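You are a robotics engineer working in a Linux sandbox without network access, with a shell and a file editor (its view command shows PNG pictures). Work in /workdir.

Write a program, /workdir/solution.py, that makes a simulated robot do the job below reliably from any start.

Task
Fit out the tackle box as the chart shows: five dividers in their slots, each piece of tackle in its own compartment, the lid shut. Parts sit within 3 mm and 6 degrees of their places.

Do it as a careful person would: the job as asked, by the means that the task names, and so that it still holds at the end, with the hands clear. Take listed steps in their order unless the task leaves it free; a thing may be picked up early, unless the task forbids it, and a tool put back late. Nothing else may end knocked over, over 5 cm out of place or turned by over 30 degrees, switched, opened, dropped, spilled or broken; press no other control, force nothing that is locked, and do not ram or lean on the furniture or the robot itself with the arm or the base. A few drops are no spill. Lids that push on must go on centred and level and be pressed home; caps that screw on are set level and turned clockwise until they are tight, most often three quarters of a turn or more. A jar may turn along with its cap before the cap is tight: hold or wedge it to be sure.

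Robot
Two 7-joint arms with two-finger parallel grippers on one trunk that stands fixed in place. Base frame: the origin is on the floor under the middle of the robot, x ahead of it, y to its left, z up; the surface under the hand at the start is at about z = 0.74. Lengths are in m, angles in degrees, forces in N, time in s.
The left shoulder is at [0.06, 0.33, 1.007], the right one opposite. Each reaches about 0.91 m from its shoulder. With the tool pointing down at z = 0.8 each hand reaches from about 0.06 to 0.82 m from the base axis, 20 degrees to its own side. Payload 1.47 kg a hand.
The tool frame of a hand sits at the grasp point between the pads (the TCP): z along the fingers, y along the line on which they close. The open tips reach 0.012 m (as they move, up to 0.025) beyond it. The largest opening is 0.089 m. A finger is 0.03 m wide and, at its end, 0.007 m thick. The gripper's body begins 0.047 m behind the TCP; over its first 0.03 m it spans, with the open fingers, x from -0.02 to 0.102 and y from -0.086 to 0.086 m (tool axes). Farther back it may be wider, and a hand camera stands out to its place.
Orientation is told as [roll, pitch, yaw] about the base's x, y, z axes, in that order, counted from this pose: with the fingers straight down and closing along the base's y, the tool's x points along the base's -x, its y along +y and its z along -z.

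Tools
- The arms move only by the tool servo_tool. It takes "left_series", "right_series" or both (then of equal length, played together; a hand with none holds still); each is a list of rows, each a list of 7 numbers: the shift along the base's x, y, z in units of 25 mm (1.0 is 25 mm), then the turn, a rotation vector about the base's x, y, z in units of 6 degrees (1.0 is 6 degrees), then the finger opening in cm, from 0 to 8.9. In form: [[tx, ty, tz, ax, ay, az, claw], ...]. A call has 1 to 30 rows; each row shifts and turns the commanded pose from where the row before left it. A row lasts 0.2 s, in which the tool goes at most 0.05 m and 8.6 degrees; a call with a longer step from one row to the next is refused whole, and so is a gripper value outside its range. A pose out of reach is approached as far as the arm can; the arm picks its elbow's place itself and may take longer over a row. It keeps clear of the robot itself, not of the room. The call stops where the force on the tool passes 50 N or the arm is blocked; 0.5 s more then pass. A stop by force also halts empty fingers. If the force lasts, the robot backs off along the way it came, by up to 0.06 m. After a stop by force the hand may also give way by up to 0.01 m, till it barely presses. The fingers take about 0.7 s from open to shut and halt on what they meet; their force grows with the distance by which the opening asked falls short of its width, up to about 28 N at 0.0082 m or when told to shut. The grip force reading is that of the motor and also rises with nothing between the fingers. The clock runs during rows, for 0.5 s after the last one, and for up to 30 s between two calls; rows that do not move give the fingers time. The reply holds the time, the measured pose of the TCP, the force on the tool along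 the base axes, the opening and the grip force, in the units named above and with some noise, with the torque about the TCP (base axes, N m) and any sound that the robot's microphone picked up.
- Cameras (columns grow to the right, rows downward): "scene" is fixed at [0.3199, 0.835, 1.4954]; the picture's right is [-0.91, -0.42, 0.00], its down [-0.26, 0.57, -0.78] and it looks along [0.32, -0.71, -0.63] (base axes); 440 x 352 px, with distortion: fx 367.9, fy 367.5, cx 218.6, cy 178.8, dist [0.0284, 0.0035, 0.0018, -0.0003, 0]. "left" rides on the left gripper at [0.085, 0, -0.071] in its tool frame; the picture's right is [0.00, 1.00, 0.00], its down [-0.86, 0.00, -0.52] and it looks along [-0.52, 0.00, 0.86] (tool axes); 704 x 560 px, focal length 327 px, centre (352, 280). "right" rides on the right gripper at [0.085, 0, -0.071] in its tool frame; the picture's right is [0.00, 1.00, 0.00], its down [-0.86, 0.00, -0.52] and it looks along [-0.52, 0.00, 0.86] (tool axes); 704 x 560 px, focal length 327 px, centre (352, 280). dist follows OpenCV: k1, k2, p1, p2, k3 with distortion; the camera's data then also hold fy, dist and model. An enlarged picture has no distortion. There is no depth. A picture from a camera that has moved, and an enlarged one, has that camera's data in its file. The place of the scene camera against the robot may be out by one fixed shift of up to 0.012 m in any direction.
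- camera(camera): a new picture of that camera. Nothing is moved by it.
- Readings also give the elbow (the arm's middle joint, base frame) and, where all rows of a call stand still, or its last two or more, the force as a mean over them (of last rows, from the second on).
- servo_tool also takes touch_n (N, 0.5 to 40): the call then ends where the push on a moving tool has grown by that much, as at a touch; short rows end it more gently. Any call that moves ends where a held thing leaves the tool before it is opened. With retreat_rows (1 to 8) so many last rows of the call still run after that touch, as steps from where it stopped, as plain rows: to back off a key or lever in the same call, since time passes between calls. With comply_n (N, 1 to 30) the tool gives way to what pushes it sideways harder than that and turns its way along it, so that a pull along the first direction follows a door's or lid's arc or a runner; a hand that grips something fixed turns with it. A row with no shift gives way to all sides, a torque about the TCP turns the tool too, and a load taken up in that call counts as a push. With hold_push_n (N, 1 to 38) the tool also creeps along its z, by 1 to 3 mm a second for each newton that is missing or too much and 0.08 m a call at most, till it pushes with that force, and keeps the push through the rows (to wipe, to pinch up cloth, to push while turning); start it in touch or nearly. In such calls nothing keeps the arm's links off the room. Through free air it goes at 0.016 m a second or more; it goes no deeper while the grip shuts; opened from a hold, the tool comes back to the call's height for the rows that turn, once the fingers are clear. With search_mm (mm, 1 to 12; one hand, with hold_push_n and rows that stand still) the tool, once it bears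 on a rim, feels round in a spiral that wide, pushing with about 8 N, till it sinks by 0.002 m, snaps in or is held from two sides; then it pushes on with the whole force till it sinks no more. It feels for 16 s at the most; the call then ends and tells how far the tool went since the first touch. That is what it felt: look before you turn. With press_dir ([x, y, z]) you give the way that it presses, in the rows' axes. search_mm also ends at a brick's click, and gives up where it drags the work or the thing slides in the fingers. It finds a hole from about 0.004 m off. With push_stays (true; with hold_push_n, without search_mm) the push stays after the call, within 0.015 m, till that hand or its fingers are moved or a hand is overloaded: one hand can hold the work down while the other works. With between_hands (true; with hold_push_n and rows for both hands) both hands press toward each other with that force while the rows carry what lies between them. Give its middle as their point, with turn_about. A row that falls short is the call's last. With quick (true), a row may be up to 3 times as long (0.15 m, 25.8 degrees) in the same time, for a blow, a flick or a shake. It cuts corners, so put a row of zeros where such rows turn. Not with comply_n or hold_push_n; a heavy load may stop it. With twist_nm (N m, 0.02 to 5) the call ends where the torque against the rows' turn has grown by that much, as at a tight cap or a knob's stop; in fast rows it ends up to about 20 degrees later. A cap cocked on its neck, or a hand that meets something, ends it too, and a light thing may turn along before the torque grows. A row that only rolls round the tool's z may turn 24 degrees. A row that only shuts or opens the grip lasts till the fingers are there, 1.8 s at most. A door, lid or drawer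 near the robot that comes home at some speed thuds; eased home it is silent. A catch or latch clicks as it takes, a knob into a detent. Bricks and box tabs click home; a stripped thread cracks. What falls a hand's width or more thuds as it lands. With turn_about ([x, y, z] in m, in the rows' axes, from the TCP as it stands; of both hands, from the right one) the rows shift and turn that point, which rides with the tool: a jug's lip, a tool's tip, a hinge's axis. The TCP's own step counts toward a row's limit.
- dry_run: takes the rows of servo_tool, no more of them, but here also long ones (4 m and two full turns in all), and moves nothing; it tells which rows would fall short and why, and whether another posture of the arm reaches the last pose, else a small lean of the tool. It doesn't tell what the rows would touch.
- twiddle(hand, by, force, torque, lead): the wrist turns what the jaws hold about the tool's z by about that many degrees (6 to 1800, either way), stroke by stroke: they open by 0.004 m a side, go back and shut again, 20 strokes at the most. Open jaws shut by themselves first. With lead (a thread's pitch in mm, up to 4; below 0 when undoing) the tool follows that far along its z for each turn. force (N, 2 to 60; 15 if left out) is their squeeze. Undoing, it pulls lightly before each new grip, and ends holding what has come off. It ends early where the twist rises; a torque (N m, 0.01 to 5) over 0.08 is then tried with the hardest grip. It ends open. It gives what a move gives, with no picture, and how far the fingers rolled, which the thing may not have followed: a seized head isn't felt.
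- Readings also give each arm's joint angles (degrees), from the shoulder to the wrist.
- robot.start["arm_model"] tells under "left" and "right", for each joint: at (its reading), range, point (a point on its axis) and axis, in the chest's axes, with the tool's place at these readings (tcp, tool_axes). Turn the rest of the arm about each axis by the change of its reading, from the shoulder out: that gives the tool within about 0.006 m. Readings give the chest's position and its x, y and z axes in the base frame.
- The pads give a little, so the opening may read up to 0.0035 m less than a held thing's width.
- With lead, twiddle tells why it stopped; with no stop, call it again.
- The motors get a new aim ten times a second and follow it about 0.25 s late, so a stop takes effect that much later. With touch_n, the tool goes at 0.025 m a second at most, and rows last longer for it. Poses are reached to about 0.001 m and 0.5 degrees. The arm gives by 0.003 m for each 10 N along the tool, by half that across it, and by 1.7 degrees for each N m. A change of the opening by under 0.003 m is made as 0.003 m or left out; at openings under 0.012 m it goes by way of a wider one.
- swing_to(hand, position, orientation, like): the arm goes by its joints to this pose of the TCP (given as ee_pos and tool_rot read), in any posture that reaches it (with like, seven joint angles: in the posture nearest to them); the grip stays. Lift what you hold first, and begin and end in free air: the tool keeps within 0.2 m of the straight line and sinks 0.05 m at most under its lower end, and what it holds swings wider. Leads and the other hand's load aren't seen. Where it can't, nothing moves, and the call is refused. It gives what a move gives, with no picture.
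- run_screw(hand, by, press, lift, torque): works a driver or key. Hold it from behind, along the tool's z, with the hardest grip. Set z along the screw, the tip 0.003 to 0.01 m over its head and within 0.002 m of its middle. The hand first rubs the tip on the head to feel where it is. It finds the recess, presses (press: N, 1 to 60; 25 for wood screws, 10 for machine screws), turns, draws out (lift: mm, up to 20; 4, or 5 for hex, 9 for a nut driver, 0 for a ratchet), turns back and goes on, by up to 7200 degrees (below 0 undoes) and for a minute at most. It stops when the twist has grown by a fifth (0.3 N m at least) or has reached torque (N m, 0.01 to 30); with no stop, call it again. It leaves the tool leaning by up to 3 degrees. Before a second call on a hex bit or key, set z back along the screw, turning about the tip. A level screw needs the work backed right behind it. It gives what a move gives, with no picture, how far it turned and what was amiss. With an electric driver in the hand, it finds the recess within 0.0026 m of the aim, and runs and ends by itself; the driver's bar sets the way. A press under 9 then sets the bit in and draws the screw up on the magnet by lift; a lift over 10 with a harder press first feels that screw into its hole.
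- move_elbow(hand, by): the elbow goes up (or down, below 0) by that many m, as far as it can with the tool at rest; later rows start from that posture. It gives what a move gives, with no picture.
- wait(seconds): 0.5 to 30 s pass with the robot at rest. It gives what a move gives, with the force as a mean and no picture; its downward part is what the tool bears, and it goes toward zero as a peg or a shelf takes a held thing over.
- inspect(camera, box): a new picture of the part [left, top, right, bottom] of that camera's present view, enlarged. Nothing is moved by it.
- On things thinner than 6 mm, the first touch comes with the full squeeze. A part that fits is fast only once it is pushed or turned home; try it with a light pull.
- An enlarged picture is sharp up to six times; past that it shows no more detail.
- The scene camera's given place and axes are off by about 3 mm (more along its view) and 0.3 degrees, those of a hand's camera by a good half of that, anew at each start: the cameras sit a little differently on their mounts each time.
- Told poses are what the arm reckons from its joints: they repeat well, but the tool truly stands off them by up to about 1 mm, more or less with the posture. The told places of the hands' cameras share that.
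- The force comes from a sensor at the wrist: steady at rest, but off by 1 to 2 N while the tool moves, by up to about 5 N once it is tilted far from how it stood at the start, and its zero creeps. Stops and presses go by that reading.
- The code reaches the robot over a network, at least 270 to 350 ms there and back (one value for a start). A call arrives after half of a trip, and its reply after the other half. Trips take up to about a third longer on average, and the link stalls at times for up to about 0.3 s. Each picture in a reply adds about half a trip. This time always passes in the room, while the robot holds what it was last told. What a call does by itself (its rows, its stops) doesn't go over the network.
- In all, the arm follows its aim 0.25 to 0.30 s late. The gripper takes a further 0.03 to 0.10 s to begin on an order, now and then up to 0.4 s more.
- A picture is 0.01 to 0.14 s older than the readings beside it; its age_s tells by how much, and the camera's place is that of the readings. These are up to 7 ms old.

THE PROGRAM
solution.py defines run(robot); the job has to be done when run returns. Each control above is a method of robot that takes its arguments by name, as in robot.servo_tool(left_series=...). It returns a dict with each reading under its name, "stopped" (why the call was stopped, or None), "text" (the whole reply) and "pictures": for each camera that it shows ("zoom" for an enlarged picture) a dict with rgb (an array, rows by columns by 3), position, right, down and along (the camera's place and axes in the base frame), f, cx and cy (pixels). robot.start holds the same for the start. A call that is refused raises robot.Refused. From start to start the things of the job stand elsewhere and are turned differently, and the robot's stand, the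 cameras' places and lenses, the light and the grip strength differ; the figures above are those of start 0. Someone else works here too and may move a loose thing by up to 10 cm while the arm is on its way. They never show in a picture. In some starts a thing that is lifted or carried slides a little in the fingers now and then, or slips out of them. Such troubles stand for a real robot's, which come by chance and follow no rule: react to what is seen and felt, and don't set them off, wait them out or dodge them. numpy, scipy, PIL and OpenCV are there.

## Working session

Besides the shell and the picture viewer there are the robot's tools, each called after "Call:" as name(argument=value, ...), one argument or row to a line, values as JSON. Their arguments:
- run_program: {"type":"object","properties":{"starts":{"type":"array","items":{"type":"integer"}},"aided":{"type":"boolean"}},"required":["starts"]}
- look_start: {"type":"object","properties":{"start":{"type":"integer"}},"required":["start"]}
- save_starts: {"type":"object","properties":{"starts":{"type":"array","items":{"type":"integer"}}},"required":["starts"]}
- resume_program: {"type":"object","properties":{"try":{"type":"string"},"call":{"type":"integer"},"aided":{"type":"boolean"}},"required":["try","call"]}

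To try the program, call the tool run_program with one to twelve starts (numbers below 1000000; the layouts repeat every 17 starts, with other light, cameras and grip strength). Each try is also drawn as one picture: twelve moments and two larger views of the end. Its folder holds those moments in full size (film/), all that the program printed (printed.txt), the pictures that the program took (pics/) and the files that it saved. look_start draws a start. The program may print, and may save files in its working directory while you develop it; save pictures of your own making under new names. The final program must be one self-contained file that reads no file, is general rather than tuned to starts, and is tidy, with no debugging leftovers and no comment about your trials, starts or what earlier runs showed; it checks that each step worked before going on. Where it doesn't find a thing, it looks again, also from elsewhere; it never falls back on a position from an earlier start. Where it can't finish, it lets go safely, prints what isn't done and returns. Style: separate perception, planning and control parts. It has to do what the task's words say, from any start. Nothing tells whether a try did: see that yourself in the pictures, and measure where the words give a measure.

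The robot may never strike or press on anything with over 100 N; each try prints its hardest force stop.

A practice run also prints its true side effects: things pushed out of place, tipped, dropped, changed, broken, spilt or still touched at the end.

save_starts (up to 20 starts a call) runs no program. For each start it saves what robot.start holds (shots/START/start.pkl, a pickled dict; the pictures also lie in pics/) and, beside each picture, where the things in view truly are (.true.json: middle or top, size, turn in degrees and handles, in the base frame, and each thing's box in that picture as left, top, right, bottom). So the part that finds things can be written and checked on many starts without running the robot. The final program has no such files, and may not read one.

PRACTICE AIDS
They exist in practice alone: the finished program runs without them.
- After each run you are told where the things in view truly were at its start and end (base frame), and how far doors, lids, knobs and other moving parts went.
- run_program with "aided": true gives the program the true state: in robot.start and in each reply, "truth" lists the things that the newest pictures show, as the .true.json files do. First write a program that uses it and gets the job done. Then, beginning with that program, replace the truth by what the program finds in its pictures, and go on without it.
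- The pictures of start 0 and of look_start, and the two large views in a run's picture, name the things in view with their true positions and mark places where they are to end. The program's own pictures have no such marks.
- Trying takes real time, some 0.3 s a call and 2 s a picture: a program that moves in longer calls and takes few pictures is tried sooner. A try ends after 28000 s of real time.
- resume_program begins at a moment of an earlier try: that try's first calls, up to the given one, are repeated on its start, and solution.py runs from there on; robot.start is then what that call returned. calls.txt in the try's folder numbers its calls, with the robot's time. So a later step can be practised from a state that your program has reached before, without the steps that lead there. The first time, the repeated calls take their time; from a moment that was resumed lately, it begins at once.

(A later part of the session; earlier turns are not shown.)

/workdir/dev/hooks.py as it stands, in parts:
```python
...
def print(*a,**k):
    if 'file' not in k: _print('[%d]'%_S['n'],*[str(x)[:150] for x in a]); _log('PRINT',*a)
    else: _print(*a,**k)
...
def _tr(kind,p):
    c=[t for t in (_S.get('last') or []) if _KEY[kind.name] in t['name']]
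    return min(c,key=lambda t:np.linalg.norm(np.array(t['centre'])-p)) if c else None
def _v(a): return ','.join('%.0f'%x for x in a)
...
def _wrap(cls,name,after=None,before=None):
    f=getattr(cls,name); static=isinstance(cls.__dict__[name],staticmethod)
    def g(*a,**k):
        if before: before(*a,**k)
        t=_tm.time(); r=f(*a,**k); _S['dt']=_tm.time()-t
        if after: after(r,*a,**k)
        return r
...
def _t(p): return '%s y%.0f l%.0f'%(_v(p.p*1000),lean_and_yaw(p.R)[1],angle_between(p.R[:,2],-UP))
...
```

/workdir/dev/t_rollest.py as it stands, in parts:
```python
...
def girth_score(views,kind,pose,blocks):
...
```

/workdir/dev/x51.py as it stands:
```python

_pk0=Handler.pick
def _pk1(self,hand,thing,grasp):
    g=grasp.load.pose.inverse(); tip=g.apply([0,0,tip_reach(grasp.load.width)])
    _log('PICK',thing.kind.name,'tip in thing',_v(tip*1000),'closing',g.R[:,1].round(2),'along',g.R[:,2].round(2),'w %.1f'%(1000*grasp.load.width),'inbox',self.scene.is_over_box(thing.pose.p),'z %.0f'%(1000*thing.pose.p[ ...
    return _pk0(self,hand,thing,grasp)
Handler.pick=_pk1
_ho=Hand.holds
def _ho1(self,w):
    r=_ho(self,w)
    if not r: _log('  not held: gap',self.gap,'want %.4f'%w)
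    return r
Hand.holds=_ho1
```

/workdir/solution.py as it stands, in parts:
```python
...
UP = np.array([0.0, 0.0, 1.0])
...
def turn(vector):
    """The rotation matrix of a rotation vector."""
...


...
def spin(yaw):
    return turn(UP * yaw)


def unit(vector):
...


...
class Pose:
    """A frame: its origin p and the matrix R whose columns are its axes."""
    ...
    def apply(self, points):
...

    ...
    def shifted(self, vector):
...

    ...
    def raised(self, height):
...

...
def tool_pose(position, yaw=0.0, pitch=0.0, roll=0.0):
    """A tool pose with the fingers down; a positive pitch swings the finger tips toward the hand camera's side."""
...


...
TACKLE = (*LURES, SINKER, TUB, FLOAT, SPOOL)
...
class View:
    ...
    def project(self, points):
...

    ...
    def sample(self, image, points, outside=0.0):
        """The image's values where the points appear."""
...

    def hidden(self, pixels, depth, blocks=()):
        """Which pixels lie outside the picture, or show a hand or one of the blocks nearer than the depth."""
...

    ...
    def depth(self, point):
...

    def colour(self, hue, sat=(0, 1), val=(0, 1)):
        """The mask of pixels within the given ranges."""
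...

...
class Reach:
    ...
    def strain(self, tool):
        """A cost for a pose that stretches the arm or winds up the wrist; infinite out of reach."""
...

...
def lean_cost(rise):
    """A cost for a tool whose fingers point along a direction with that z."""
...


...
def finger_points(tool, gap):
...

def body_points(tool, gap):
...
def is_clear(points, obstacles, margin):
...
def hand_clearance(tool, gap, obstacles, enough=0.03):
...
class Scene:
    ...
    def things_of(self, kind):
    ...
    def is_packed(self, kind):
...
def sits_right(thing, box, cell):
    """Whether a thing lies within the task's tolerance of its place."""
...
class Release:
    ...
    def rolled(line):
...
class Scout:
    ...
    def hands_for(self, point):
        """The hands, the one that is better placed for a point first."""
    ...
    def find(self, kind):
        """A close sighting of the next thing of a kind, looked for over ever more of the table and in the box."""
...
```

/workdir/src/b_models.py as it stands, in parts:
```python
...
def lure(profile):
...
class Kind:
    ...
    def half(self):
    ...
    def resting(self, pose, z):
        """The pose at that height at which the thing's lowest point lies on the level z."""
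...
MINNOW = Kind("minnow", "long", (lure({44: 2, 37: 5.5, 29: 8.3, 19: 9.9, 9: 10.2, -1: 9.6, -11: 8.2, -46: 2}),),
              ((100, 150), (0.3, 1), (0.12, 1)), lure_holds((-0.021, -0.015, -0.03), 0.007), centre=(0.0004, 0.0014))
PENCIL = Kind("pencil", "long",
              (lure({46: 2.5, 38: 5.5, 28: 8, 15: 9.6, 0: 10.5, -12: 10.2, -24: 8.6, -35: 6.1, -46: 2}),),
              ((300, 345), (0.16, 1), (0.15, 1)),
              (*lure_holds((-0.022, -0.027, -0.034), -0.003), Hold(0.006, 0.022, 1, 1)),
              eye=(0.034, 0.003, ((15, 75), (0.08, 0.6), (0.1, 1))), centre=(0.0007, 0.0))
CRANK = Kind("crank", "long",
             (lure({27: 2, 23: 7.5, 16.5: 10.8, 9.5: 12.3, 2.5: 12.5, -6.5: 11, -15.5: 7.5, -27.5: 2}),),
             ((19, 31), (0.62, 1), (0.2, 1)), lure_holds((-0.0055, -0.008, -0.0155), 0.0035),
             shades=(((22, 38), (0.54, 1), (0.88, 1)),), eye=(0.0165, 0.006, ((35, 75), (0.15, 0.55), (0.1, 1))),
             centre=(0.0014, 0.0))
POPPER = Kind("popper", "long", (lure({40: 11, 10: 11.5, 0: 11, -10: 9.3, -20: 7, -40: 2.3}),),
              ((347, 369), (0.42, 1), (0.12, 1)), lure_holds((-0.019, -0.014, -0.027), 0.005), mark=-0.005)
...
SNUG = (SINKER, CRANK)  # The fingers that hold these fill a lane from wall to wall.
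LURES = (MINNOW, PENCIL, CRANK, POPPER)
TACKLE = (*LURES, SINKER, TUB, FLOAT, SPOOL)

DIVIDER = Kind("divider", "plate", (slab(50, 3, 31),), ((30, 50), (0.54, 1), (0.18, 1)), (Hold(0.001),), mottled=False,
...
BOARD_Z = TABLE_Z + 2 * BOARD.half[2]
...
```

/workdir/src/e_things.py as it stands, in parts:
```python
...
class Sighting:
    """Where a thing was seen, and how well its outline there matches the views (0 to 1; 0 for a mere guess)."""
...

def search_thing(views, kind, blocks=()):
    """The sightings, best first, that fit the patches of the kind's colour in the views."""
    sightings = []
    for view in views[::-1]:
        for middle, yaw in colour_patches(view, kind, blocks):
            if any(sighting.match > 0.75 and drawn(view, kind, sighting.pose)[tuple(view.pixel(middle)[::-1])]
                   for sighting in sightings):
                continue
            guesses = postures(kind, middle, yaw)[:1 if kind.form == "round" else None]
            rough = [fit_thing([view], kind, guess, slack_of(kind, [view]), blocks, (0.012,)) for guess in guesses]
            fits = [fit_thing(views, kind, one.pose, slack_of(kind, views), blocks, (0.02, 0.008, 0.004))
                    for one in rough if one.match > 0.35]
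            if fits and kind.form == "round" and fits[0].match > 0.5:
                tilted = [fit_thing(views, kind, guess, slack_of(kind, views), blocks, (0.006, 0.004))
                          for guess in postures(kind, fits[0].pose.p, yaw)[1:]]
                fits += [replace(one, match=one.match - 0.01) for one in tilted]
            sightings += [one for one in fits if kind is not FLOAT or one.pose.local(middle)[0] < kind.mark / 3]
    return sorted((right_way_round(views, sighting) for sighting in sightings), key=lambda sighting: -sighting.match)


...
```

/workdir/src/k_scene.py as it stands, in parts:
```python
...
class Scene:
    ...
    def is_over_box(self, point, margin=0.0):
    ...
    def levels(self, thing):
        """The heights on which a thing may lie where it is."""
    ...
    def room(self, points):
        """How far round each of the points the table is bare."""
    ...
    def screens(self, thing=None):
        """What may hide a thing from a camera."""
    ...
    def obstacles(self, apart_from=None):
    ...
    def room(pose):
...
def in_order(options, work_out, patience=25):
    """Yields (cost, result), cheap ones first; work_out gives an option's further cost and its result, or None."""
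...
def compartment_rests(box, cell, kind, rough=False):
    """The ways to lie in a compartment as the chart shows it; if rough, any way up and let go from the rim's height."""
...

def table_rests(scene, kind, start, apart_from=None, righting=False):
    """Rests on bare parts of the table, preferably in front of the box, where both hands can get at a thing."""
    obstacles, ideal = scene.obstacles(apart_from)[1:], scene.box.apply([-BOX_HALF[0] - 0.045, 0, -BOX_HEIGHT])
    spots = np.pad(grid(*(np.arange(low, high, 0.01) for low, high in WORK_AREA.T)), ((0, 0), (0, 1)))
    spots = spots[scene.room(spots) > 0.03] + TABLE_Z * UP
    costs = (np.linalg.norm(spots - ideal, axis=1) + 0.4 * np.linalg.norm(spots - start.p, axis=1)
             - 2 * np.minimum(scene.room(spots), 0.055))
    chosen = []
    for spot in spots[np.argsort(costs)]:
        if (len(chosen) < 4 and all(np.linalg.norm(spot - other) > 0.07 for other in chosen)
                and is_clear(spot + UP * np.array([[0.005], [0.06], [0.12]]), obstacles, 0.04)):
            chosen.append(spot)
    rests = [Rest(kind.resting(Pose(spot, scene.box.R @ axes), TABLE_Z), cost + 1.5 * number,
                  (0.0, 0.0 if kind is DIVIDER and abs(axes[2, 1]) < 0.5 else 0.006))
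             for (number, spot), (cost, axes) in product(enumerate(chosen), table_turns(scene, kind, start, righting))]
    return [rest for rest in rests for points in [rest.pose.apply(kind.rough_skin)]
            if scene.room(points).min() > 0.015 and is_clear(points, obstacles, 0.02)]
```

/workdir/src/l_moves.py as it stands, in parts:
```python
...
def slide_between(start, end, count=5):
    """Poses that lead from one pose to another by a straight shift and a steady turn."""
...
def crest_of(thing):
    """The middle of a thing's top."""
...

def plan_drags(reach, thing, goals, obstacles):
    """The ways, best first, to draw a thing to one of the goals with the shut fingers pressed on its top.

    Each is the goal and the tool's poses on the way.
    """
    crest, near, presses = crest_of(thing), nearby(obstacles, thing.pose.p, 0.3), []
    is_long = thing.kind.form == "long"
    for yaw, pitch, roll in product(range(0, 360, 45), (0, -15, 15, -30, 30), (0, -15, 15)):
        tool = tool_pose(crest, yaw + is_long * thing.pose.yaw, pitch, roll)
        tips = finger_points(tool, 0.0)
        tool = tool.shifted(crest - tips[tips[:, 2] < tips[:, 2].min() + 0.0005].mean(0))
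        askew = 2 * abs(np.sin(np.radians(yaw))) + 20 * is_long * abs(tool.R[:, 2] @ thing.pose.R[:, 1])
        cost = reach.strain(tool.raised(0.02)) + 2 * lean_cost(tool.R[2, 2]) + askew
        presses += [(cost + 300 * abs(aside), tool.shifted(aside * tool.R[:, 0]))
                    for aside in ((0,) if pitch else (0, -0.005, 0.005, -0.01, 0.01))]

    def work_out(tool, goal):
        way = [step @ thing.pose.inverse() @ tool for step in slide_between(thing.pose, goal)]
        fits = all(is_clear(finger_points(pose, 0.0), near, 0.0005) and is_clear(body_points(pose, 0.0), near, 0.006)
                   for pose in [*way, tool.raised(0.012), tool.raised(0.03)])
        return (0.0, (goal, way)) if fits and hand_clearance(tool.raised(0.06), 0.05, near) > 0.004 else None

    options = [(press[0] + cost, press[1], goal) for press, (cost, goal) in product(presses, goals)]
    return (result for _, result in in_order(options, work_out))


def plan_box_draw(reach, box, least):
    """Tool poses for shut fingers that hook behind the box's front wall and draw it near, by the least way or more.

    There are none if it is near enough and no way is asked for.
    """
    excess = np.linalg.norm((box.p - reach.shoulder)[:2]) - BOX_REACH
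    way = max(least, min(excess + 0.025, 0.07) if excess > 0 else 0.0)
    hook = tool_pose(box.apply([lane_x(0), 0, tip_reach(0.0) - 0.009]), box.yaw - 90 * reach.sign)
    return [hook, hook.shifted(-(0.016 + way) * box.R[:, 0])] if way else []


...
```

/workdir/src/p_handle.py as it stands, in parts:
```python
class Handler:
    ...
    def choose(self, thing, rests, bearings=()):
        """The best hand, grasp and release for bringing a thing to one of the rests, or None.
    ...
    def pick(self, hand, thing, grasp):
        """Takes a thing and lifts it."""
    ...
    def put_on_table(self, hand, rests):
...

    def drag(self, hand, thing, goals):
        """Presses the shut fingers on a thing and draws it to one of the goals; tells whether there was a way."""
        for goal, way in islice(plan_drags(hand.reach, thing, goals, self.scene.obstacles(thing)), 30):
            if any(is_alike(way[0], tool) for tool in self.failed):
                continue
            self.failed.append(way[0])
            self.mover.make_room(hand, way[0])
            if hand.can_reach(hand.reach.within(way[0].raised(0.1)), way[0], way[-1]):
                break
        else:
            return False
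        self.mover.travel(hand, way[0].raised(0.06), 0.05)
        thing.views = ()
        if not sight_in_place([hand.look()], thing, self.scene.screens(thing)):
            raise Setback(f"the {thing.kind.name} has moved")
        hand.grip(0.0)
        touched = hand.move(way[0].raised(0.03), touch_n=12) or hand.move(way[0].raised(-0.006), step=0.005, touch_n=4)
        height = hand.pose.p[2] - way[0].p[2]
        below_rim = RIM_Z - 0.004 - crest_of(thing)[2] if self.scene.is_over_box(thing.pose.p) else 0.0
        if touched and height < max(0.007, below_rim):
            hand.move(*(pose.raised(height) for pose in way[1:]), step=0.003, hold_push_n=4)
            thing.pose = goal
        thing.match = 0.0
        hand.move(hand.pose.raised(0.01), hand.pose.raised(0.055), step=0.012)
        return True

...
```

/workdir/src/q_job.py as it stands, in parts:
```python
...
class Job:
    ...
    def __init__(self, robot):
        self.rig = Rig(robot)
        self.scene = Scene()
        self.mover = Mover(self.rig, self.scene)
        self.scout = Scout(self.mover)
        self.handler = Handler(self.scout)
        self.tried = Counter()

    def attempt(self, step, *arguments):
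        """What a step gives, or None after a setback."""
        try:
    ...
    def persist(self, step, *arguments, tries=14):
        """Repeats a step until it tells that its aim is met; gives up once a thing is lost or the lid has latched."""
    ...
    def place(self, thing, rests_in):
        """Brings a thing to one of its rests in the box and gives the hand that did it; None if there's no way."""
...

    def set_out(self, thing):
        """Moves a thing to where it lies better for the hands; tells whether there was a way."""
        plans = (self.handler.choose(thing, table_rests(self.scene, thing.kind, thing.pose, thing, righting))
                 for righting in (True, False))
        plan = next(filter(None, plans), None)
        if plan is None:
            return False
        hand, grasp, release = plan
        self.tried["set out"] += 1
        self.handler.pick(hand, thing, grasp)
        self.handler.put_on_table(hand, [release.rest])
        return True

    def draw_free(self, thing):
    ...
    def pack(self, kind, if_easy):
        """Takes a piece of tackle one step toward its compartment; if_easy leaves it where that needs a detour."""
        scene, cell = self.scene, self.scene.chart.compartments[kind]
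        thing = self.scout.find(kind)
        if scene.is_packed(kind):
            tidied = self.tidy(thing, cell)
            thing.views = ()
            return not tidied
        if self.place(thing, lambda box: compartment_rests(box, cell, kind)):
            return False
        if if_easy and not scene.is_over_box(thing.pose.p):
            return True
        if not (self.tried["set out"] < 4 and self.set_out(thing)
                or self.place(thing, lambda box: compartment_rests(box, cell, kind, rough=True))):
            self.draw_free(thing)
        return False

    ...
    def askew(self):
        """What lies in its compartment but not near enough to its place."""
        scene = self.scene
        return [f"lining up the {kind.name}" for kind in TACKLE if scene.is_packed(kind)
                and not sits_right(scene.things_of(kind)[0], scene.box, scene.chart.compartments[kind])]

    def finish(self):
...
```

```bash
cd /workdir && rm -rf src_g0 && cp -r src src_g0 && python3 - <<'EOF'
def sub(p,old,new):
    s=open(p).read(); assert s.count(old)==1,(p,old,s.count(old)); open(p,'w').write(s.replace(old,new))

sub('src/b_models.py','''LURES = (MINNOW, PENCIL, CRANK, POPPER)
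''','''LURES = (MINNOW, PENCIL, CRANK, POPPER)
WHITE_BELLY, YELLOW_BELLY = ((0, 360), (0, 0.33), (0, 1)), ((36, 60), (0.4, 1), (0, 1))  # The crank's is yellow.
''')

sub('src/e_things.py','''def search_thing(views, kind, blocks=()):''','''def girth_score(views, kind, pose, blocks):
    """The share of a lure's upper side that shows as it should: its belly, toward y, pale, and its back dark."""
    skin = kind.skin[np.abs(kind.skin[:, 0]) < 0.4 * kind.half[0]]
    normals = skin * [0, 1, 1] / np.linalg.norm(skin[:, 1:], axis=1, keepdims=True)
    points, outward, right = pose.apply(skin), normals @ pose.R.T, []
    for view in views:
        shown = ((outward @ unit(view.camera.p - pose.p) > 0.3) & (outward[:, 2] > 0.1)
                 & ~view.hidden(view.project(points), view.depth(points) - 0.002, blocks))
        if shown.any():
            light, side = view.sample(view.val, points[shown]) / (4 + outward[shown, 2]), normals[shown, 1]
            pale = view.sample(view.colour(*YELLOW_BELLY if kind is CRANK else WHITE_BELLY), points[shown]) > 0.5
            right += list(np.where(light < 0.66 * np.percentile(light, 75), -1, pale) == np.trunc(side / 0.87))
    return np.mean(right) if right else 0.0


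def roll_of(lure, blocks):
    """By how much a lure on a light ground is rolled off its flank, about its x; 0 unless its views leave no doubt."""
    kind, level = lure.kind, lure.pose.apply(lure.kind.points)[:, 2].min()
    return max(range(-135, 181, 45), key=lambda roll: 0.13 * (roll == 0) + girth_score(
        lure.views, kind, kind.resting(lure.pose @ Pose(R=turn([roll, 0, 0])), level), blocks))


def search_thing(views, kind, blocks=()):''')

sub('src/l_moves.py','''def plan_drags(reach, thing, goals, obstacles):''','''def pressing_on(point, yaw, pitch, roll):
    """The tool pose with the lowest part of the shut fingers on a point."""
    tool = tool_pose(point, yaw, pitch, roll)
    tips = finger_points(tool, 0.0)
    return tool.shifted(point - tips[tips[:, 2] < tips[:, 2].min() + 0.0005].mean(0))


def has_room_to_press(way, obstacles):
    """Whether the shut fingers can come down to the first of the poses and go through the others."""
    return hand_clearance(way[0].raised(0.06), 0.05, obstacles) > 0.004 and all(
        is_clear(finger_points(pose, 0.0), obstacles, 0.0005) and is_clear(body_points(pose, 0.0), obstacles, 0.006)
        for pose in [*way, way[0].raised(0.012), way[0].raised(0.03)])


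def plan_drags(reach, thing, goals, obstacles):''')
sub('src/l_moves.py','''        tool = tool_pose(crest, yaw + is_long * thing.pose.yaw, pitch, roll)
        tips = finger_points(tool, 0.0)
        tool = tool.shifted(crest - tips[tips[:, 2] < tips[:, 2].min() + 0.0005].mean(0))
''','''        tool = pressing_on(crest, yaw + is_long * thing.pose.yaw, pitch, roll)
''')
sub('src/l_moves.py','''        fits = all(is_clear(finger_points(pose, 0.0), near, 0.0005) and is_clear(body_points(pose, 0.0), near, 0.006)
                   for pose in [*way, tool.raised(0.012), tool.raised(0.03)])
        return (0.0, (goal, way)) if fits and hand_clearance(tool.raised(0.06), 0.05, near) > 0.004 else None
''','''        return (0.0, (goal, way)) if has_room_to_press(way, near) else None
''')
sub('src/l_moves.py','''def plan_box_draw(reach, box, least):''','''def rolling_shift(lure, roll):
    """How far a lure goes when it is rolled back by an angle, or by as much of it as the fingers' width allows."""
    return np.clip(np.radians(roll) * lure.kind.half[1:].mean(), -0.023, 0.023) * spin(lure.pose.yaw)[:, 1]


def has_room_to_roll(lure, roll, scene, apart_from):
    """Whether a lure that is rolled back meets nothing, and has the table or the board under it well beyond."""
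    shift, skin = rolling_shift(lure, roll), lure.pose.apply(lure.kind.rough_skin)
    beyond = Sighting(lure.kind, lure.pose.shifted(shift + 0.025 * unit(shift)))
    return (is_clear(skin + shift + 0.006 * UP, scene.obstacles(apart_from), 0.004)
            and (scene.levels(beyond) == (BOARD_Z,) or scene.room(skin + beyond.pose.p - lure.pose.p).all()))


def plan_rolls(reach, lure, roll, obstacles):
    """Like plan_drags, for rolling a lure back under the fingers' ends, which go twice as far as it does."""
    shift = rolling_shift(lure, roll)
    tools = [pressing_on(crest_of(lure) - shift / 2, lure.pose.yaw + yaw, 0, lean)
             for yaw, lean in product((-90, 90), (0, -12, 12))]
    options = [(reach.strain(tool.raised(0.02)) + lean_cost(tool.R[2, 2]), slide_between(tool, tool.shifted(2 * shift)))
               for tool in tools]
    return ((lure.pose.shifted(shift), way) for _, way in in_order(
        options, lambda way: (0.0, way) if has_room_to_press(way, obstacles) else None))


def plan_box_draw(reach, box, least):''')

sub('src/k_scene.py','''def table_rests(scene, kind, start, apart_from=None, righting=False):
    """Rests on bare parts of the table, preferably in front of the box, where both hands can get at a thing."""
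''','''def table_rests(scene, kind, start, apart_from=None, righting=False, room=0.03):
    """Rests with that much bare table round them, preferably in front of the box, where both hands can get at them."""
''')
sub('src/k_scene.py','spots[scene.room(spots) > 0.03]','spots[scene.room(spots) > room]')

sub('src/p_handle.py','''    def drag(self, hand, thing, goals):
        """Presses the shut fingers on a thing and draws it to one of the goals; tells whether there was a way."""
        for goal, way in islice(plan_drags(hand.reach, thing, goals, self.scene.obstacles(thing)), 30):
''','''    def drag(self, hand, thing, goals):
        """Draws a thing to one of the goals; tells whether there was a way."""
        return self.stroke(hand, thing, plan_drags(hand.reach, thing, goals, self.scene.obstacles(thing)))

    def roll(self, hand, lure, angle):
        """Rolls a lure back by an angle; tells whether there was a way."""
        self.failed.clear()
        return self.stroke(hand, lure, plan_rolls(hand.reach, lure, angle, self.scene.obstacles(lure)))

    def stroke(self, hand, thing, plans):
        """Presses the shut fingers on a thing and leads them along the first way that the hand can go, if any."""
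        for goal, way in islice(plans, 30):
''')

sub('src/q_job.py','''    def set_out(self, thing):
        """Moves a thing to where it lies better for the hands; tells whether there was a way."""
        plans = (self.handler.choose(thing, table_rests(self.scene, thing.kind, thing.pose, thing, righting))
                 for righting in (True, False))
        plan = next(filter(None, plans), None)
        if plan is None:
            return False
        hand, grasp, release = plan
        self.tried["set out"] += 1
        self.handler.pick(hand, thing, grasp)
        self.handler.put_on_table(hand, [release.rest])
        return True
''','''    def shift(self, thing, rests):
        """Brings a thing to one of some rests on the table; tells whether there was a way."""
        plan = self.handler.choose(thing, rests)
        if plan is None:
            return False
        hand, grasp, release = plan
        self.tried["set out"] += 1
        self.handler.pick(hand, thing, grasp)
        self.handler.put_on_table(hand, [release.rest])
        return True

    def set_out(self, thing):
        """Moves a thing to where it lies better for the hands; tells whether there was a way."""
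        return any(self.shift(thing, table_rests(self.scene, thing.kind, thing.pose, thing, righting))
                   for righting in (True, False))

    def lay_flat(self, lure, roll):
        """Rolls a lure back onto its flank, or moves it to where it has room for that; tells if there was a way."""
        scene = self.scene
        self.tried["rolling"] += 1
        if self.tried["rolling"] > 5:
            return False
        if has_room_to_roll(lure, roll, scene, lure) and any(self.handler.roll(hand, lure, roll)
                                                             for hand in self.scout.hands_for(lure.pose.p)):
            return True
        return self.shift(lure, [rest for rest in table_rests(scene, lure.kind, lure.pose, lure, room=0.06)
                                 if has_room_to_roll(Sighting(lure.kind, rest.pose), 1.4 * roll, scene, lure)])
''')
sub('src/q_job.py','''            return not tidied
        if self.place(thing, lambda box: compartment_rests(box, cell, kind)):
''','''            return not tidied
        roll = kind in LURES and not scene.is_over_box(thing.pose.p) and roll_of(thing, scene.screens(thing))
        if roll and (if_easy or self.lay_flat(thing, roll)):
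            return if_easy
        if self.place(thing, lambda box: compartment_rests(box, cell, kind)):
''')
EOF
cat > dev/x60.py <<'EOF'

_ro=roll_of
def roll_of(l,b):
    r=_ro(l,b); t=_tr(l.kind,l.pose.p)
    if r or (t and t['tilt']>25): print('roll',l.kind.name,r,'true',t and t['tilt'],_v(l.pose.p*1000),'yaw %.0f'%l.pose.yaw)
    return r
_wrap(Handler,'roll',lambda r,s,h,t,a:print('rolled',r,_t(h.pose)))
EOF
cat > dev/x61.py <<'EOF'

def _main(job):
    job.persist(job.get_ready,tries=3)
    job.persist(job.pack,MINNOW,False)
EOF
dev/build.sh dev/hooks.py dev/x51.py dev/x60.py dev/x61.py; python3 -c "import ast;ast.parse(open('solution.py').read())"; awk 'length>120' src/*.py
```

```text
(no output)
```

Call:
run_program(
  starts=[0,17],
  aided=true,
)

```text
start 0: the program ran to its end; ended at 250 s after 118 calls; force stops 0; side effects: none; picture: runs/082_start0/film.png
truly, at the start (base frame, m): tackle box middle [0.63, 0.005, 0.758], turned -94.0 degrees; yellow divider middle [0.643, 0.327, 0.767], turned -82.0 degrees; yellow divider middle [0.648, 0.287, 0.767], turned -82.0 degrees; yellow divider middle [0.654, 0.248, 0.767], turned -82.0 degrees; yellow divider middle [0.659, 0.208, 0.767], turned -82.0 degrees; yellow divider middle [0.665, 0.169, 0.767], turned -82.0 degrees; green minnow lure middle [0.466, -0.227, 0.749], turned -89.0 degrees; pink pencil lure middle [0.59, -0.235, 0.76], turned -90.0 degrees; orange crank lure middle [0.58, -0.354, 0.76], turned -90.0 degrees; red popper lure middle [0.588, -0.42, 0.748], turned -178.0 degrees; bell sinker middle [0.633, -0.355, 0.763], turned -90.0 degrees; purple bead tub middle [0.515, -0.374, 0.763], turned 89.0 degrees; white float middle [0.76, -0.193, 0.748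], turned 115.0 degrees; blue leader spool middle [0.687, -0.174, 0.76], turned 151.0 degrees; tackle board middle [0.615, -0.285, 0.75], turned -90.0 degrees; divider board middle [0.654, 0.248, 0.75], turned -82.0 degrees
truly, at the end (base frame, m): tackle box middle [0.629, 0.005, 0.758], turned -94.0 degrees; yellow divider middle [0.643, 0.327, 0.767], turned -82.0 degrees; yellow divider middle [0.648, 0.287, 0.767], turned -82.0 degrees; yellow divider middle [0.654, 0.248, 0.767], turned -82.0 degrees; yellow divider middle [0.659, 0.208, 0.767], turned -82.0 degrees; yellow divider middle [0.665, 0.169, 0.767], turned -82.0 degrees; green minnow lure middle [0.688, 0.058, 0.752], turned -95.0 degrees; pink pencil lure middle [0.59, -0.235, 0.76], turned -90.0 degrees; orange crank lure middle [0.58, -0.354, 0.76], turned -90.0 degrees; red popper lure middle [0.588, -0.42, 0.748], turned -178.0 degrees; bell sinker middle [0.633, -0.355, 0.763], turned -90.0 degrees; purple bead tub middle [0.515, -0.374, 0.763], turned 89.0 degrees; white float middle [0.76, -0.193, 0.748], turned 115.0 degrees; blue leader spool middle [0.687, -0.174, 0.76], turned 151.0 degrees; tackle board middle [0.615, -0.285, 0.75], turned -90.0 degrees; divider board middle [0.654, 0.248, 0.75], turned -82.0 degrees
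truly, parts that move: tackle box lid turns from 0 (shut) to 125 (open) degrees: 125 at the start, 125 to 125 on the way, 125 at the end
[48] roll minnow 135 true 134 466,-228,748 yaw 90
[63] set down minnow 490,20,748
[69] roll minnow 135 true 134 490,21,748 yaw 81
[77] rolled True 460,37,836 y-9 l0
END min 1,-0,1 y-1 t0 | pen -76,-185,9 y4 t0 | cra -24,-438,9 y4 t0 | pop -11,-408,-3 y-84 t0 | sin 29,-264,8 t0 | bea -33,-481,9 t0 | lea 124,-98,9 t0 lid [125.0]
[118] Not done: the divider in lane 1, slot 1; the divider in lane 1, slot 4; the divider in lane 2, slot 2; the divider in lane 2, slot 5; the divider in l
calls 118 t 249.7 real 124

start 17: the program ran to its end; ended at 238 s after 116 calls; force stops 0; side effects: none; picture: runs/082_start17/film.png
truly, at the start (base frame, m): tackle box middle [0.63, 0.005, 0.758], turned -94.0 degrees; yellow divider middle [0.643, 0.327, 0.767], turned -82.0 degrees; yellow divider middle [0.648, 0.287, 0.767], turned -82.0 degrees; yellow divider middle [0.654, 0.248, 0.767], turned -82.0 degrees; yellow divider middle [0.659, 0.208, 0.767], turned -82.0 degrees; yellow divider middle [0.665, 0.169, 0.767], turned -82.0 degrees; green minnow lure middle [0.466, -0.227, 0.749], turned -89.0 degrees; pink pencil lure middle [0.59, -0.235, 0.76], turned -90.0 degrees; orange crank lure middle [0.58, -0.354, 0.76], turned -90.0 degrees; red popper lure middle [0.588, -0.42, 0.748], turned -178.0 degrees; bell sinker middle [0.633, -0.355, 0.763], turned -90.0 degrees; purple bead tub middle [0.515, -0.374, 0.763], turned 89.0 degrees; white float middle [0.76, -0.193, 0.748], turned 115.0 degrees; blue leader spool middle [0.687, -0.174, 0.76], turned 151.0 degrees; tackle box lid middle [0.765, -0.005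, 0.847], turned to 125.0 degrees (shut 0.0, open 125.0); divider board middle [0.654, 0.248, 0.75], turned -82.0 degrees
truly, at the end (base frame, m): tackle box middle [0.63, 0.005, 0.758], turned -94.0 degrees; yellow divider middle [0.643, 0.327, 0.767], turned -82.0 degrees; yellow divider middle [0.648, 0.287, 0.767], turned -82.0 degrees; yellow divider middle [0.654, 0.248, 0.767], turned -82.0 degrees; yellow divider middle [0.659, 0.208, 0.767], turned -82.0 degrees; yellow divider middle [0.665, 0.169, 0.767], turned -82.0 degrees; green minnow lure middle [0.688, 0.058, 0.752], turned -97.0 degrees; pink pencil lure middle [0.59, -0.235, 0.76], turned -90.0 degrees; orange crank lure middle [0.58, -0.354, 0.76], turned -90.0 degrees; red popper lure middle [0.588, -0.42, 0.748], turned -178.0 degrees; bell sinker middle [0.633, -0.355, 0.763], turned -90.0 degrees; purple bead tub middle [0.515, -0.374, 0.763], turned 89.0 degrees; white float middle [0.76, -0.193, 0.748], turned 115.0 degrees; blue leader spool middle [0.687, -0.174, 0.76], turned 151.0 degrees; tackle board middle [0.615, -0.285, 0.75], turned -90.0 degrees; divider board middle [0.654, 0.248, 0.75], turned -82.0 degrees
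truly, parts that move: tackle box lid turns from 0 (shut) to 125 (open) degrees: 125 at the start, 125 to 125 on the way, 125 at the end
[47] roll minnow 135 true 134 465,-226,748 yaw 91
[61] set down minnow 480,10,747
[67] roll minnow 135 true 134 477,12,748 yaw 82
[75] rolled True 446,28,835 y-8 l0
END min 0,-0,1 y-3 t0 | pen -77,-185,9 y4 t0 | cra -25,-438,9 y4 t0 | pop -12,-408,-3 y-84 t0 | sin 28,-264,8 t0 | bea -34,-481,9 t0 | lea 123,-99,9 t0 lid [125.0]
[116] Not done: the divider in lane 1, slot 1; the divider in lane 1, slot 4; the divider in lane 2, slot 2; the divider in lane 2, slot 5; the divider in l
calls 116 t 237.6 real 120
```

```bash
cd /workdir && grep -E "inspect|reply|roll" runs/082_start0/log.txt | cut -c1-150 | head -14; python3 - <<'EOF'
def sub(p,old,new):
    s=open(p).read(); assert s.count(old)==1,(p,old,s.count(old)); open(p,'w').write(s.replace(old,new))
sub('src/e_things.py','''def roll_of(lure, blocks):
    """By how much a lure on a light ground is rolled off its flank, about its x; 0 unless its views leave no doubt."""
    kind, level = lure.kind, lure.pose.apply(lure.kind.points)[:, 2].min()
    return max(range(-135, 181, 45), key=lambda roll: 0.13 * (roll == 0) + girth_score(
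        lure.views, kind, kind.resting(lure.pose @ Pose(R=turn([roll, 0, 0])), level), blocks))
''','''def rolled(lure, roll):
    """The sighting of a lure, rolled about its x on the ground on which it lies."""
    level = lure.pose.apply(lure.kind.points)[:, 2].min()
    return replace(lure, pose=lure.kind.resting(lure.pose @ Pose(R=turn([roll, 0, 0])), level))


def roll_of(lure, blocks):
    """By how much a lure on wood is rolled off its flank; 0 unless its views leave no doubt."""
    return max(range(-135, 181, 45), key=lambda roll: 0.13 * (roll == 0) + girth_score(rolled(lure, roll), blocks))
''')
sub('src/e_things.py','''def girth_score(views, kind, pose, blocks):
    """The share of a lure's upper side that shows as it should: its belly, toward y, pale, and its back dark."""
''','''def girth_score(lure, blocks):
    """The share of a lure's upper side that shows as it should: its belly, toward y, pale, and its back dark."""
    kind, pose = lure.kind, lure.pose
''')
sub('src/e_things.py','''    for view in views:
        shown = ((outward''','''    for view in lure.views:
        shown = ((outward''')
sub('src/l_moves.py','''def has_room_to_roll(lure, roll, scene, apart_from):
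    """Whether a lure that is rolled back meets nothing, and has the table or the board under it well beyond."""
    shift, skin = rolling_shift(lure, roll), lure.pose.apply(lure.kind.rough_skin)
    beyond = Sighting(lure.kind, lure.pose.shifted(shift + 0.025 * unit(shift)))
    return (is_clear(skin + shift + 0.006 * UP, scene.obstacles(apart_from), 0.004)
            and (scene.levels(beyond) == (BOARD_Z,) or scene.room(skin + beyond.pose.p - lure.pose.p).all()))
''','''def has_room_to_roll(lure, pose, roll, scene, spare=0.0):
    """Whether a lure that is rolled back from a pose meets nothing, and has the table or the board well beyond it."""
    shift, skin = rolling_shift(replace(lure, pose=pose), roll), lure.kind.rough_skin
    end, beyond = (pose.shifted(shift + (spare + farther) * unit(shift)) for farther in (0, 0.025))
    return (is_clear(end.raised(0.006).apply(skin), scene.obstacles(lure), 0.004)
            and (scene.levels(replace(lure, pose=beyond)) == (BOARD_Z,) or scene.room(beyond.apply(skin)).all()))
''')
sub('src/l_moves.py','''    shift = rolling_shift(lure, roll)
    tools = [pressing_on(crest_of(lure) - shift / 2, lure.pose.yaw + yaw, 0, lean)
''','''    shift = rolling_shift(lure, roll)
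    tools = [pressing_on(crest_of(rolled(lure, roll)) - shift / 2, lure.pose.yaw + yaw, 0, lean)
''')
sub('src/q_job.py','''        if has_room_to_roll(lure, roll, scene, lure) and any(self.handler.roll(hand, lure, roll)
                                                             for hand in self.scout.hands_for(lure.pose.p)):
            return True
        return self.shift(lure, [rest for rest in table_rests(scene, lure.kind, lure.pose, lure, room=0.06)
                                 if has_room_to_roll(Sighting(lure.kind, rest.pose), 1.4 * roll, scene, lure)])
''','''        hands = self.scout.hands_for(lure.pose.p) if has_room_to_roll(lure, lure.pose, roll, scene) else ()
        return (any(self.handler.roll(hand, lure, roll) for hand in hands)
                or self.shift(lure, [rest for rest in table_rests(scene, lure.kind, lure.pose, lure, room=0.06)
                                     if has_room_to_roll(lure, rest.pose, roll, scene, 0.007)]))
''')
sub('src/q_job.py','''        roll = kind in LURES and not scene.is_over_box(thing.pose.p) and roll_of(thing, scene.screens(thing))
        if roll and (if_easy or self.lay_flat(thing, roll)):
            return if_easy
''','''        if kind in LURES and not scene.is_over_box(thing.pose.p):
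            self.rolls[kind] = roll_of(thing, scene.screens(thing))
            if self.rolls[kind] and (if_easy or self.lay_flat(thing, self.rolls[kind])):
                return if_easy
''')
sub('src/q_job.py','''        self.tried = Counter()

''','''        self.tried = Counter()
        self.rolls = {}

''')
sub('src/q_job.py','''        return [f"lining up the {kind.name}" for kind in TACKLE if scene.is_packed(kind)
                and not sits_right(scene.things_of(kind)[0], scene.box, scene.chart.compartments[kind])]
''','''        return [f"lining up the {kind.name}" for kind in TACKLE if scene.is_packed(kind) and (
            self.rolls.get(kind) or not sits_right(scene.things_of(kind)[0], scene.box, scene.chart.compartments[kind]))]
''')
EOF
cat > dev/x61.py <<'EOF'

def _main(job):
    job.persist(job.get_ready,tries=3)
    k=int(round(job.scene.box.p[0]*1e4))%3
    for kind,angle in zip(LURES,((-90,135,90,45),(45,-45,-135,-90),(90,-135,-90,135))[k]):
        def spoil():
            t=job.scout.find(kind); print('spoil',kind.name,angle,'room',has_room_to_roll(t,t.pose,-angle,job.scene))
            for a in (angle,-angle):
                if has_room_to_roll(t,t.pose,-a,job.scene):
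                    global rolled
                    keep=rolled; rolled=lambda l,r:l
                    try: return job.handler.roll(job.rig.right,t,-a) or True
                    finally: rolled=keep
            return True
        job.persist(spoil,tries=2)
        job.persist(job.pack,kind,False)
EOF
dev/build.sh dev/hooks.py dev/x51.py dev/x60.py dev/x61.py; python3 -c "import ast;ast.parse(open('solution.py').read())"; awk 'length>120' src/*.py
```

```text
[48 111s] inspect True minnow m0.83 err 0,-1,-1 yaw -1 tilt 0/134  [44, 48]
[48 111s] PRINT roll minnow 135 true 134 466,-228,748 yaw 90
[61 145s]   reply ["stopped in row 6 (right hand): the force on the tool changed by as much as was asked; the commanded pose now lies on the row's l
[69 155s] inspect True minnow m0.83 err 1,0,-1 yaw -1 tilt 0/134  [66, 69]
[69 155s] PRINT roll minnow 135 true 134 490,21,748 yaw 81
[75 170s]   reply ["stopped in row 8 (right hand): the force on the tool changed by as much as was asked; the commanded pose now lies on the row's l
[77 176s] PRINT rolled True 460,37,836 y-9 l0
[83 182s] inspect True minnow m0.87 err 2,-1,0 yaw -0 tilt 0/0  [80, 83]
[112 231s] inspect True minnow m0.81 err 2,-1,-0 yaw -1 tilt 0/0 OFF 2,-1 y-1 [107, 111]
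            self.rolls.get(kind) or not sits_right(scene.things_of(kind)[0], scene.box, scene.chart.compartments[kind]))]
```

Call:
run_program(
  starts=[2,3,8,10],
  aided=true,
)

```text
start 2: the program ran to its end; ended at 540 s after 285 calls; force stops 0; side effects: none; picture: runs/083_start2/film.png
truly, at the start (base frame, m): tackle box middle [0.518, 0.013, 0.758], turned -85.0 degrees; yellow divider middle [0.523, 0.347, 0.767], turned -101.0 degrees; yellow divider middle [0.515, 0.308, 0.767], turned -101.0 degrees; yellow divider middle [0.508, 0.269, 0.767], turned -101.0 degrees; yellow divider middle [0.5, 0.23, 0.767], turned -101.0 degrees; yellow divider middle [0.492, 0.19, 0.767], turned -101.0 degrees; green minnow lure middle [0.434, -0.44, 0.748], turned 11.0 degrees; pink pencil lure middle [0.49, -0.235, 0.76], turned -90.0 degrees; orange crank lure middle [0.48, -0.354, 0.76], turned -90.0 degrees; red popper lure middle [0.379, -0.087, 0.748], turned -86.0 degrees; bell sinker middle [0.533, -0.355, 0.763], turned -90.0 degrees; purple bead tub middle [0.43, -0.183, 0.763], turned -149.0 degrees; white float middle [0.671, -0.182, 0.748], turned 26.0 degrees; blue leader spool middle [0.598, -0.442, 0.748], turned -54.0 degrees; tackle box lid middle [0.652, 0.025, 0.847], turned to 125.0 degrees (shut 0.0, open 125.0); divider board middle [0.508, 0.269, 0.75], turned -101.0 degrees
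truly, at the end (base frame, m): tackle box middle [0.518, 0.014, 0.758], turned -86.0 degrees; yellow divider middle [0.523, 0.347, 0.767], turned -101.0 degrees; yellow divider middle [0.515, 0.308, 0.767], turned -101.0 degrees; yellow divider middle [0.508, 0.269, 0.767], turned -101.0 degrees; yellow divider middle [0.5, 0.23, 0.767], turned -101.0 degrees; yellow divider middle [0.492, 0.19, 0.767], turned -101.0 degrees; green minnow lure middle [0.568, 0.076, 0.752], turned -89.0 degrees; pink pencil lure middle [0.576, -0.038, 0.752], turned -86.0 degrees; orange crank lure middle [0.512, 0.09, 0.752], turned -84.0 degrees; red popper lure middle [0.519, -0.005, 0.752], turned -85.0 degrees; bell sinker middle [0.533, -0.355, 0.763], turned -90.0 degrees; purple bead tub middle [0.43, -0.183, 0.763], turned -149.0 degrees; white float middle [0.671, -0.182, 0.748], turned 26.0 degrees; blue leader spool middle [0.598, -0.442, 0.748], turned -54.0 degrees; tackle board middle [0.515, -0.285, 0.75], turned -90.0 degrees; divider board middle [0.508, 0.269, 0.75], turned -101.0 degrees
truly, parts that move: tackle box lid turns from 0 (shut) to 125 (open) degrees: 125 at the start, 125 to 125 on the way, 125 at the end
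[47] spoil minnow 45 room False
[88] spoil pencil -45 room True
[96] rolled True 480,-238,845 y-180 l0
[136] drag pencil True 1 576,-43,838 y5 l0 4s
[150] spoil crank -135 room True
[158] rolled True 444,-351,846 y-179 l0
[199] spoil popper -90 room True
[207] rolled True 357,-73,834 y4 l0
[253] drag popper True 1 518,12,838 y-85 l0 5s
[270] drag popper True 1 518,11,837 y95 l0 6s
END min 0,1,1 y-3 t0 | pen 0,1,1 y0 t0 | cra -1,0,1 y2 t0 | pop -0,-0,1 y1 t0 | sin -11,-274,8 t0 | bea -48,-285,9 t0 | flo 193,-225,-4 y112 t19 | lea 102,-384,-3 t0 lid [125.0]
[285] Not done: the divider in lane 1, slot 1; the divider in lane 1, slot 4; the divider in lane 2, slot 2; the divider in lane 2, slot 5; the divider in l
calls 285 t 539.9 real 262

start 3: the program ran to its end; ended at 535 s after 264 calls; force stops 0; side effects: none; picture: runs/083_start3/film.png
truly, at the start (base frame, m): tackle box middle [0.54, 0.051, 0.758], turned -77.0 degrees; yellow divider middle [0.514, 0.399, 0.767], turned -85.0 degrees; yellow divider middle [0.518, 0.359, 0.767], turned -85.0 degrees; yellow divider middle [0.521, 0.319, 0.767], turned -85.0 degrees; yellow divider middle [0.524, 0.279, 0.767], turned -85.0 degrees; yellow divider middle [0.528, 0.239, 0.767], turned -85.0 degrees; green minnow lure middle [0.646, -0.149, 0.748], turned -78.0 degrees; pink pencil lure middle [0.49, -0.185, 0.76], turned -90.0 degrees; orange crank lure middle [0.48, -0.304, 0.76], turned -90.0 degrees; red popper lure middle [0.414, -0.217, 0.76], turned -168.0 degrees; bell sinker middle [0.533, -0.305, 0.763], turned -90.0 degrees; purple bead tub middle [0.655, -0.228, 0.751], turned 74.0 degrees; white float middle [0.372, -0.096, 0.748], turned 59.0 degrees; blue leader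 spool middle [0.633, -0.306, 0.757], turned 167.0 degrees; tackle board middle [0.515, -0.235, 0.75], turned -90.0 degrees; tackle box lid middle [0.671, 0.08, 0.847], turned to 125.0 degrees (shut 0.0, open 125.0)
truly, at the end (base frame, m): tackle box middle [0.533, 0.05, 0.758], turned -77.0 degrees; yellow divider middle [0.514, 0.399, 0.767], turned -85.0 degrees; yellow divider middle [0.518, 0.359, 0.767], turned -85.0 degrees; yellow divider middle [0.521, 0.319, 0.767], turned -85.0 degrees; yellow divider middle [0.524, 0.279, 0.767], turned -85.0 degrees; yellow divider middle [0.528, 0.239, 0.767], turned -85.0 degrees; green minnow lure middle [0.574, 0.119, 0.752], turned -76.0 degrees; pink pencil lure middle [0.599, 0.006, 0.752], turned -77.0 degrees; orange crank lure middle [0.517, 0.123, 0.752], turned -77.0 degrees; red popper lure middle [0.538, 0.032, 0.752], turned -77.0 degrees; bell sinker middle [0.535, -0.305, 0.763], turned -90.0 degrees; purple bead tub middle [0.655, -0.228, 0.751], turned 74.0 degrees; white float middle [0.372, -0.096, 0.748], turned 59.0 degrees; blue leader spool middle [0.633, -0.306, 0.757], turned 167.0 degrees; divider board middle [0.521, 0.319, 0.75], turned -85.0 degrees; tackle board middle [0.515, -0.235, 0.75], turned -90.0 degrees
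truly, parts that move: tackle box lid turns from 0 (shut) to 125 (open) degrees: 125 at the start, 125 to 125 on the way, 125 at the end
[48] spoil minnow -90 room False
[56] rolled True 665,-133,833 y-168 l0
[101] spoil pencil 135 room True
[109] rolled True 523,-188,847 y180 l0
[151] drag pencil True 1 602,2,838 y102 l0 7s
[167] spoil crank 90 room True
[175] rolled True 502,-299,847 y-178 l0
[216] drag crank True 1 512,126,837 y-76 l0 5s
[231] spoil popper 45 room False
END min 1,1,1 y1 t0 | pen 0,-0,1 y0 t0 | cra 1,-1,1 y0 t0 | pop 1,0,1 y0 t0 | sin -78,-251,8 t0 | bea 110,-393,-3 t0 | flo -136,-125,-4 y136 t19 | lea 71,-293,6 t28 lid [125.0]
[264] Not done: the divider in lane 1, slot 1; the divider in lane 1, slot 4; the divider in lane 2, slot 2; the divider in lane 2, slot 5; the divider in l
calls 264 t 534.7 real 263

start 8: the program ran to its end; ended at 537 s after 272 calls; force stops 0; side effects: none; picture: runs/083_start8/film.png
truly, at the start (base frame, m): tackle box middle [0.623, -0.016, 0.758], turned -89.0 degrees; yellow divider middle [0.603, 0.299, 0.767], turned -91.0 degrees; yellow divider middle [0.603, 0.259, 0.767], turned -91.0 degrees; yellow divider middle [0.603, 0.219, 0.767], turned -91.0 degrees; yellow divider middle [0.602, 0.179, 0.767], turned -91.0 degrees; yellow divider middle [0.602, 0.139, 0.767], turned -91.0 degrees; green minnow lure middle [0.513, -0.265, 0.76], turned -79.0 degrees; pink pencil lure middle [0.59, -0.285, 0.76], turned -90.0 degrees; orange crank lure middle [0.58, -0.404, 0.76], turned -90.0 degrees; red popper lure middle [0.479, -0.083, 0.748], turned 19.0 degrees; bell sinker middle [0.633, -0.405, 0.763], turned -90.0 degrees; purple bead tub middle [0.463, -0.46, 0.751],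 turned 123.0 degrees; white float middle [0.697, -0.477, 0.748], turned -146.0 degrees; blue leader spool middle [0.764, -0.367, 0.748], turned 70.0 degrees; divider board middle [0.603, 0.219, 0.75], turned -91.0 degrees; tackle board middle [0.615, -0.335, 0.75], turned -90.0 degrees
truly, at the end (base frame, m): tackle box middle [0.621, -0.016, 0.758], turned -90.0 degrees; yellow divider middle [0.603, 0.259, 0.767], turned -91.0 degrees; yellow divider middle [0.603, 0.219, 0.767], turned -91.0 degrees; yellow divider middle [0.602, 0.179, 0.767], turned -91.0 degrees; yellow divider middle [0.602, 0.139, 0.767], turned -91.0 degrees; green minnow lure middle [0.675, 0.043, 0.752], turned -91.0 degrees; pink pencil lure middle [0.676, -0.073, 0.752], turned -90.0 degrees; orange crank lure middle [0.621, 0.062, 0.752], turned -90.0 degrees; red popper lure middle [0.621, -0.036, 0.752], turned -89.0 degrees; bell sinker middle [0.633, -0.405, 0.763], turned -90.0 degrees; purple bead tub middle [0.463, -0.46, 0.751], turned 123.0 degrees; white float middle [0.697, -0.477, 0.748], turned -146.0 degrees; blue leader spool middle [0.764, -0.367, 0.748], turned 70.0 degrees; tackle board middle [0.615, -0.335, 0.75], turned -90.0 degrees; divider board middle [0.603, 0.219, 0.75], turned -91.0 degrees
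truly, parts that move: tackle box lid turns from 0 (shut) to 125 (open) degrees: 125 at the start, 125 to 125 on the way, 125 at the end
[49] spoil minnow 90 room False
[56] rolled True 519,-251,841 y-169 l0
[98] spoil pencil -135 room True
[106] rolled True 558,-288,846 y-180 l0
[149] drag pencil True 1 673,-74,837 y-45 l0 6s
[163] spoil crank -90 room True
[171] rolled True 554,-400,845 y-179 l1
[212] drag crank True 1 620,63,836 y90 l0 8s
[226] spoil popper 135 room True
[234] rolled True 451,-55,833 y109 l0
END min 0,2,1 y-1 t0 | pen 1,0,1 y0 t0 | cra 0,2,1 y0 t0 | pop 0,-1,1 y1 t0 | sin 12,-294,8 t0 | bea -104,-539,-3 t0 | flo 130,-480,-4 y-56 t19 | lea 197,-275,-3 t0 lid [125.0]
[272] Not done: the divider in lane 1, slot 1; the divider in lane 1, slot 4; the divider in lane 2, slot 2; the divider in lane 2, slot 5; the divider in l
calls 272 t 536.9 real 264

start 10: the program ran to its end; ended at 540 s after 287 calls; force stops 0; side effects: none; picture: runs/083_start10/film.png
truly, at the start (base frame, m): tackle box middle [0.481, -0.006, 0.758], turned -93.0 degrees; yellow divider middle [0.467, 0.344, 0.767], turned -96.0 degrees; yellow divider middle [0.463, 0.304, 0.767], turned -96.0 degrees; yellow divider middle [0.459, 0.264, 0.767], turned -96.0 degrees; yellow divider middle [0.455, 0.225, 0.767], turned -96.0 degrees; yellow divider middle [0.451, 0.185, 0.767], turned -96.0 degrees; green minnow lure middle [0.293, -0.26, 0.748], turned 103.0 degrees; pink pencil lure middle [0.44, -0.235, 0.76], turned -90.0 degrees; orange crank lure middle [0.43, -0.354, 0.76], turned -90.0 degrees; red popper lure middle [0.438, -0.441, 0.748], turned -60.0 degrees; bell sinker middle [0.483, -0.355, 0.763], turned -90.0 degrees; purple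 bead tub middle [0.592, -0.297, 0.751], turned -78.0 degrees; white float middle [0.615, -0.413, 0.748], turned 64.0 degrees; blue leader spool middle [0.598, -0.178, 0.748], turned 121.0 degrees; tackle box lid middle [0.615, -0.014, 0.847], turned to 125.0 degrees (shut 0.0, open 125.0); tackle board middle [0.465, -0.285, 0.75], turned -90.0 degrees
truly, at the end (base frame, m): tackle box middle [0.477, -0.005, 0.758], turned -94.0 degrees; yellow divider middle [0.467, 0.344, 0.767], turned -96.0 degrees; yellow divider middle [0.463, 0.304, 0.767], turned -96.0 degrees; yellow divider middle [0.459, 0.264, 0.767], turned -96.0 degrees; yellow divider middle [0.455, 0.225, 0.767], turned -96.0 degrees; yellow divider middle [0.451, 0.185, 0.767], turned -96.0 degrees; green minnow lure middle [0.535, 0.049, 0.752], turned -96.0 degrees; pink pencil lure middle [0.528, -0.065, 0.752], turned -94.0 degrees; orange crank lure middle [0.482, 0.072, 0.752], turned -94.0 degrees; red popper lure middle [0.476, -0.024, 0.752], turned -95.0 degrees; bell sinker middle [0.487, -0.355, 0.763], turned -90.0 degrees; purple bead tub middle [0.592, -0.297, 0.751], turned -78.0 degrees; white float middle [0.615, -0.413, 0.748], turned 64.0 degrees; blue leader spool middle [0.598, -0.178, 0.748], turned 121.0 degrees; tackle board middle [0.465, -0.285, 0.75], turned -90.0 degrees; divider board middle [0.459, 0.264, 0.75], turned -96.0 degrees
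truly, parts that move: tackle box lid turns from 0 (shut) to 125 (open) degrees: 125 at the start, 125 to 125 on the way, 125 at the end
[47] spoil minnow -90 room True
[55] rolled True 314,-267,835 y-167 l0
[96] spoil pencil 135 room True
[104] rolled True 471,-239,847 y-180 l0
[143] drag pencil True 1 527,-70,837 y-93 l0 5s
[158] spoil crank 90 room True
[166] rolled True 452,-350,846 y-178 l0
[181] Setback: the crank slipped out.
[224] drag crank True 1 481,76,837 y-94 l1 6s
[239] spoil popper 45 room False
[247] rolled True 419,-432,834 y31 l0
END min 0,1,1 y-2 t0 | pen 1,1,1 y0 t0 | cra -0,1,1 y0 t0 | pop 0,-0,1 y-1 t0 | sin 34,-254,8 t0 | bea 189,-378,-3 t0 | flo 220,-416,-4 y158 t19 | lea 187,-88,-3 t0 lid [125.0]
[287] Not done: the divider in lane 1, slot 1; the divider in lane 1, slot 4; the divider in lane 2, slot 2; the divider in lane 2, slot 5; the divider in l
calls 287 t 539.9 real 269
```

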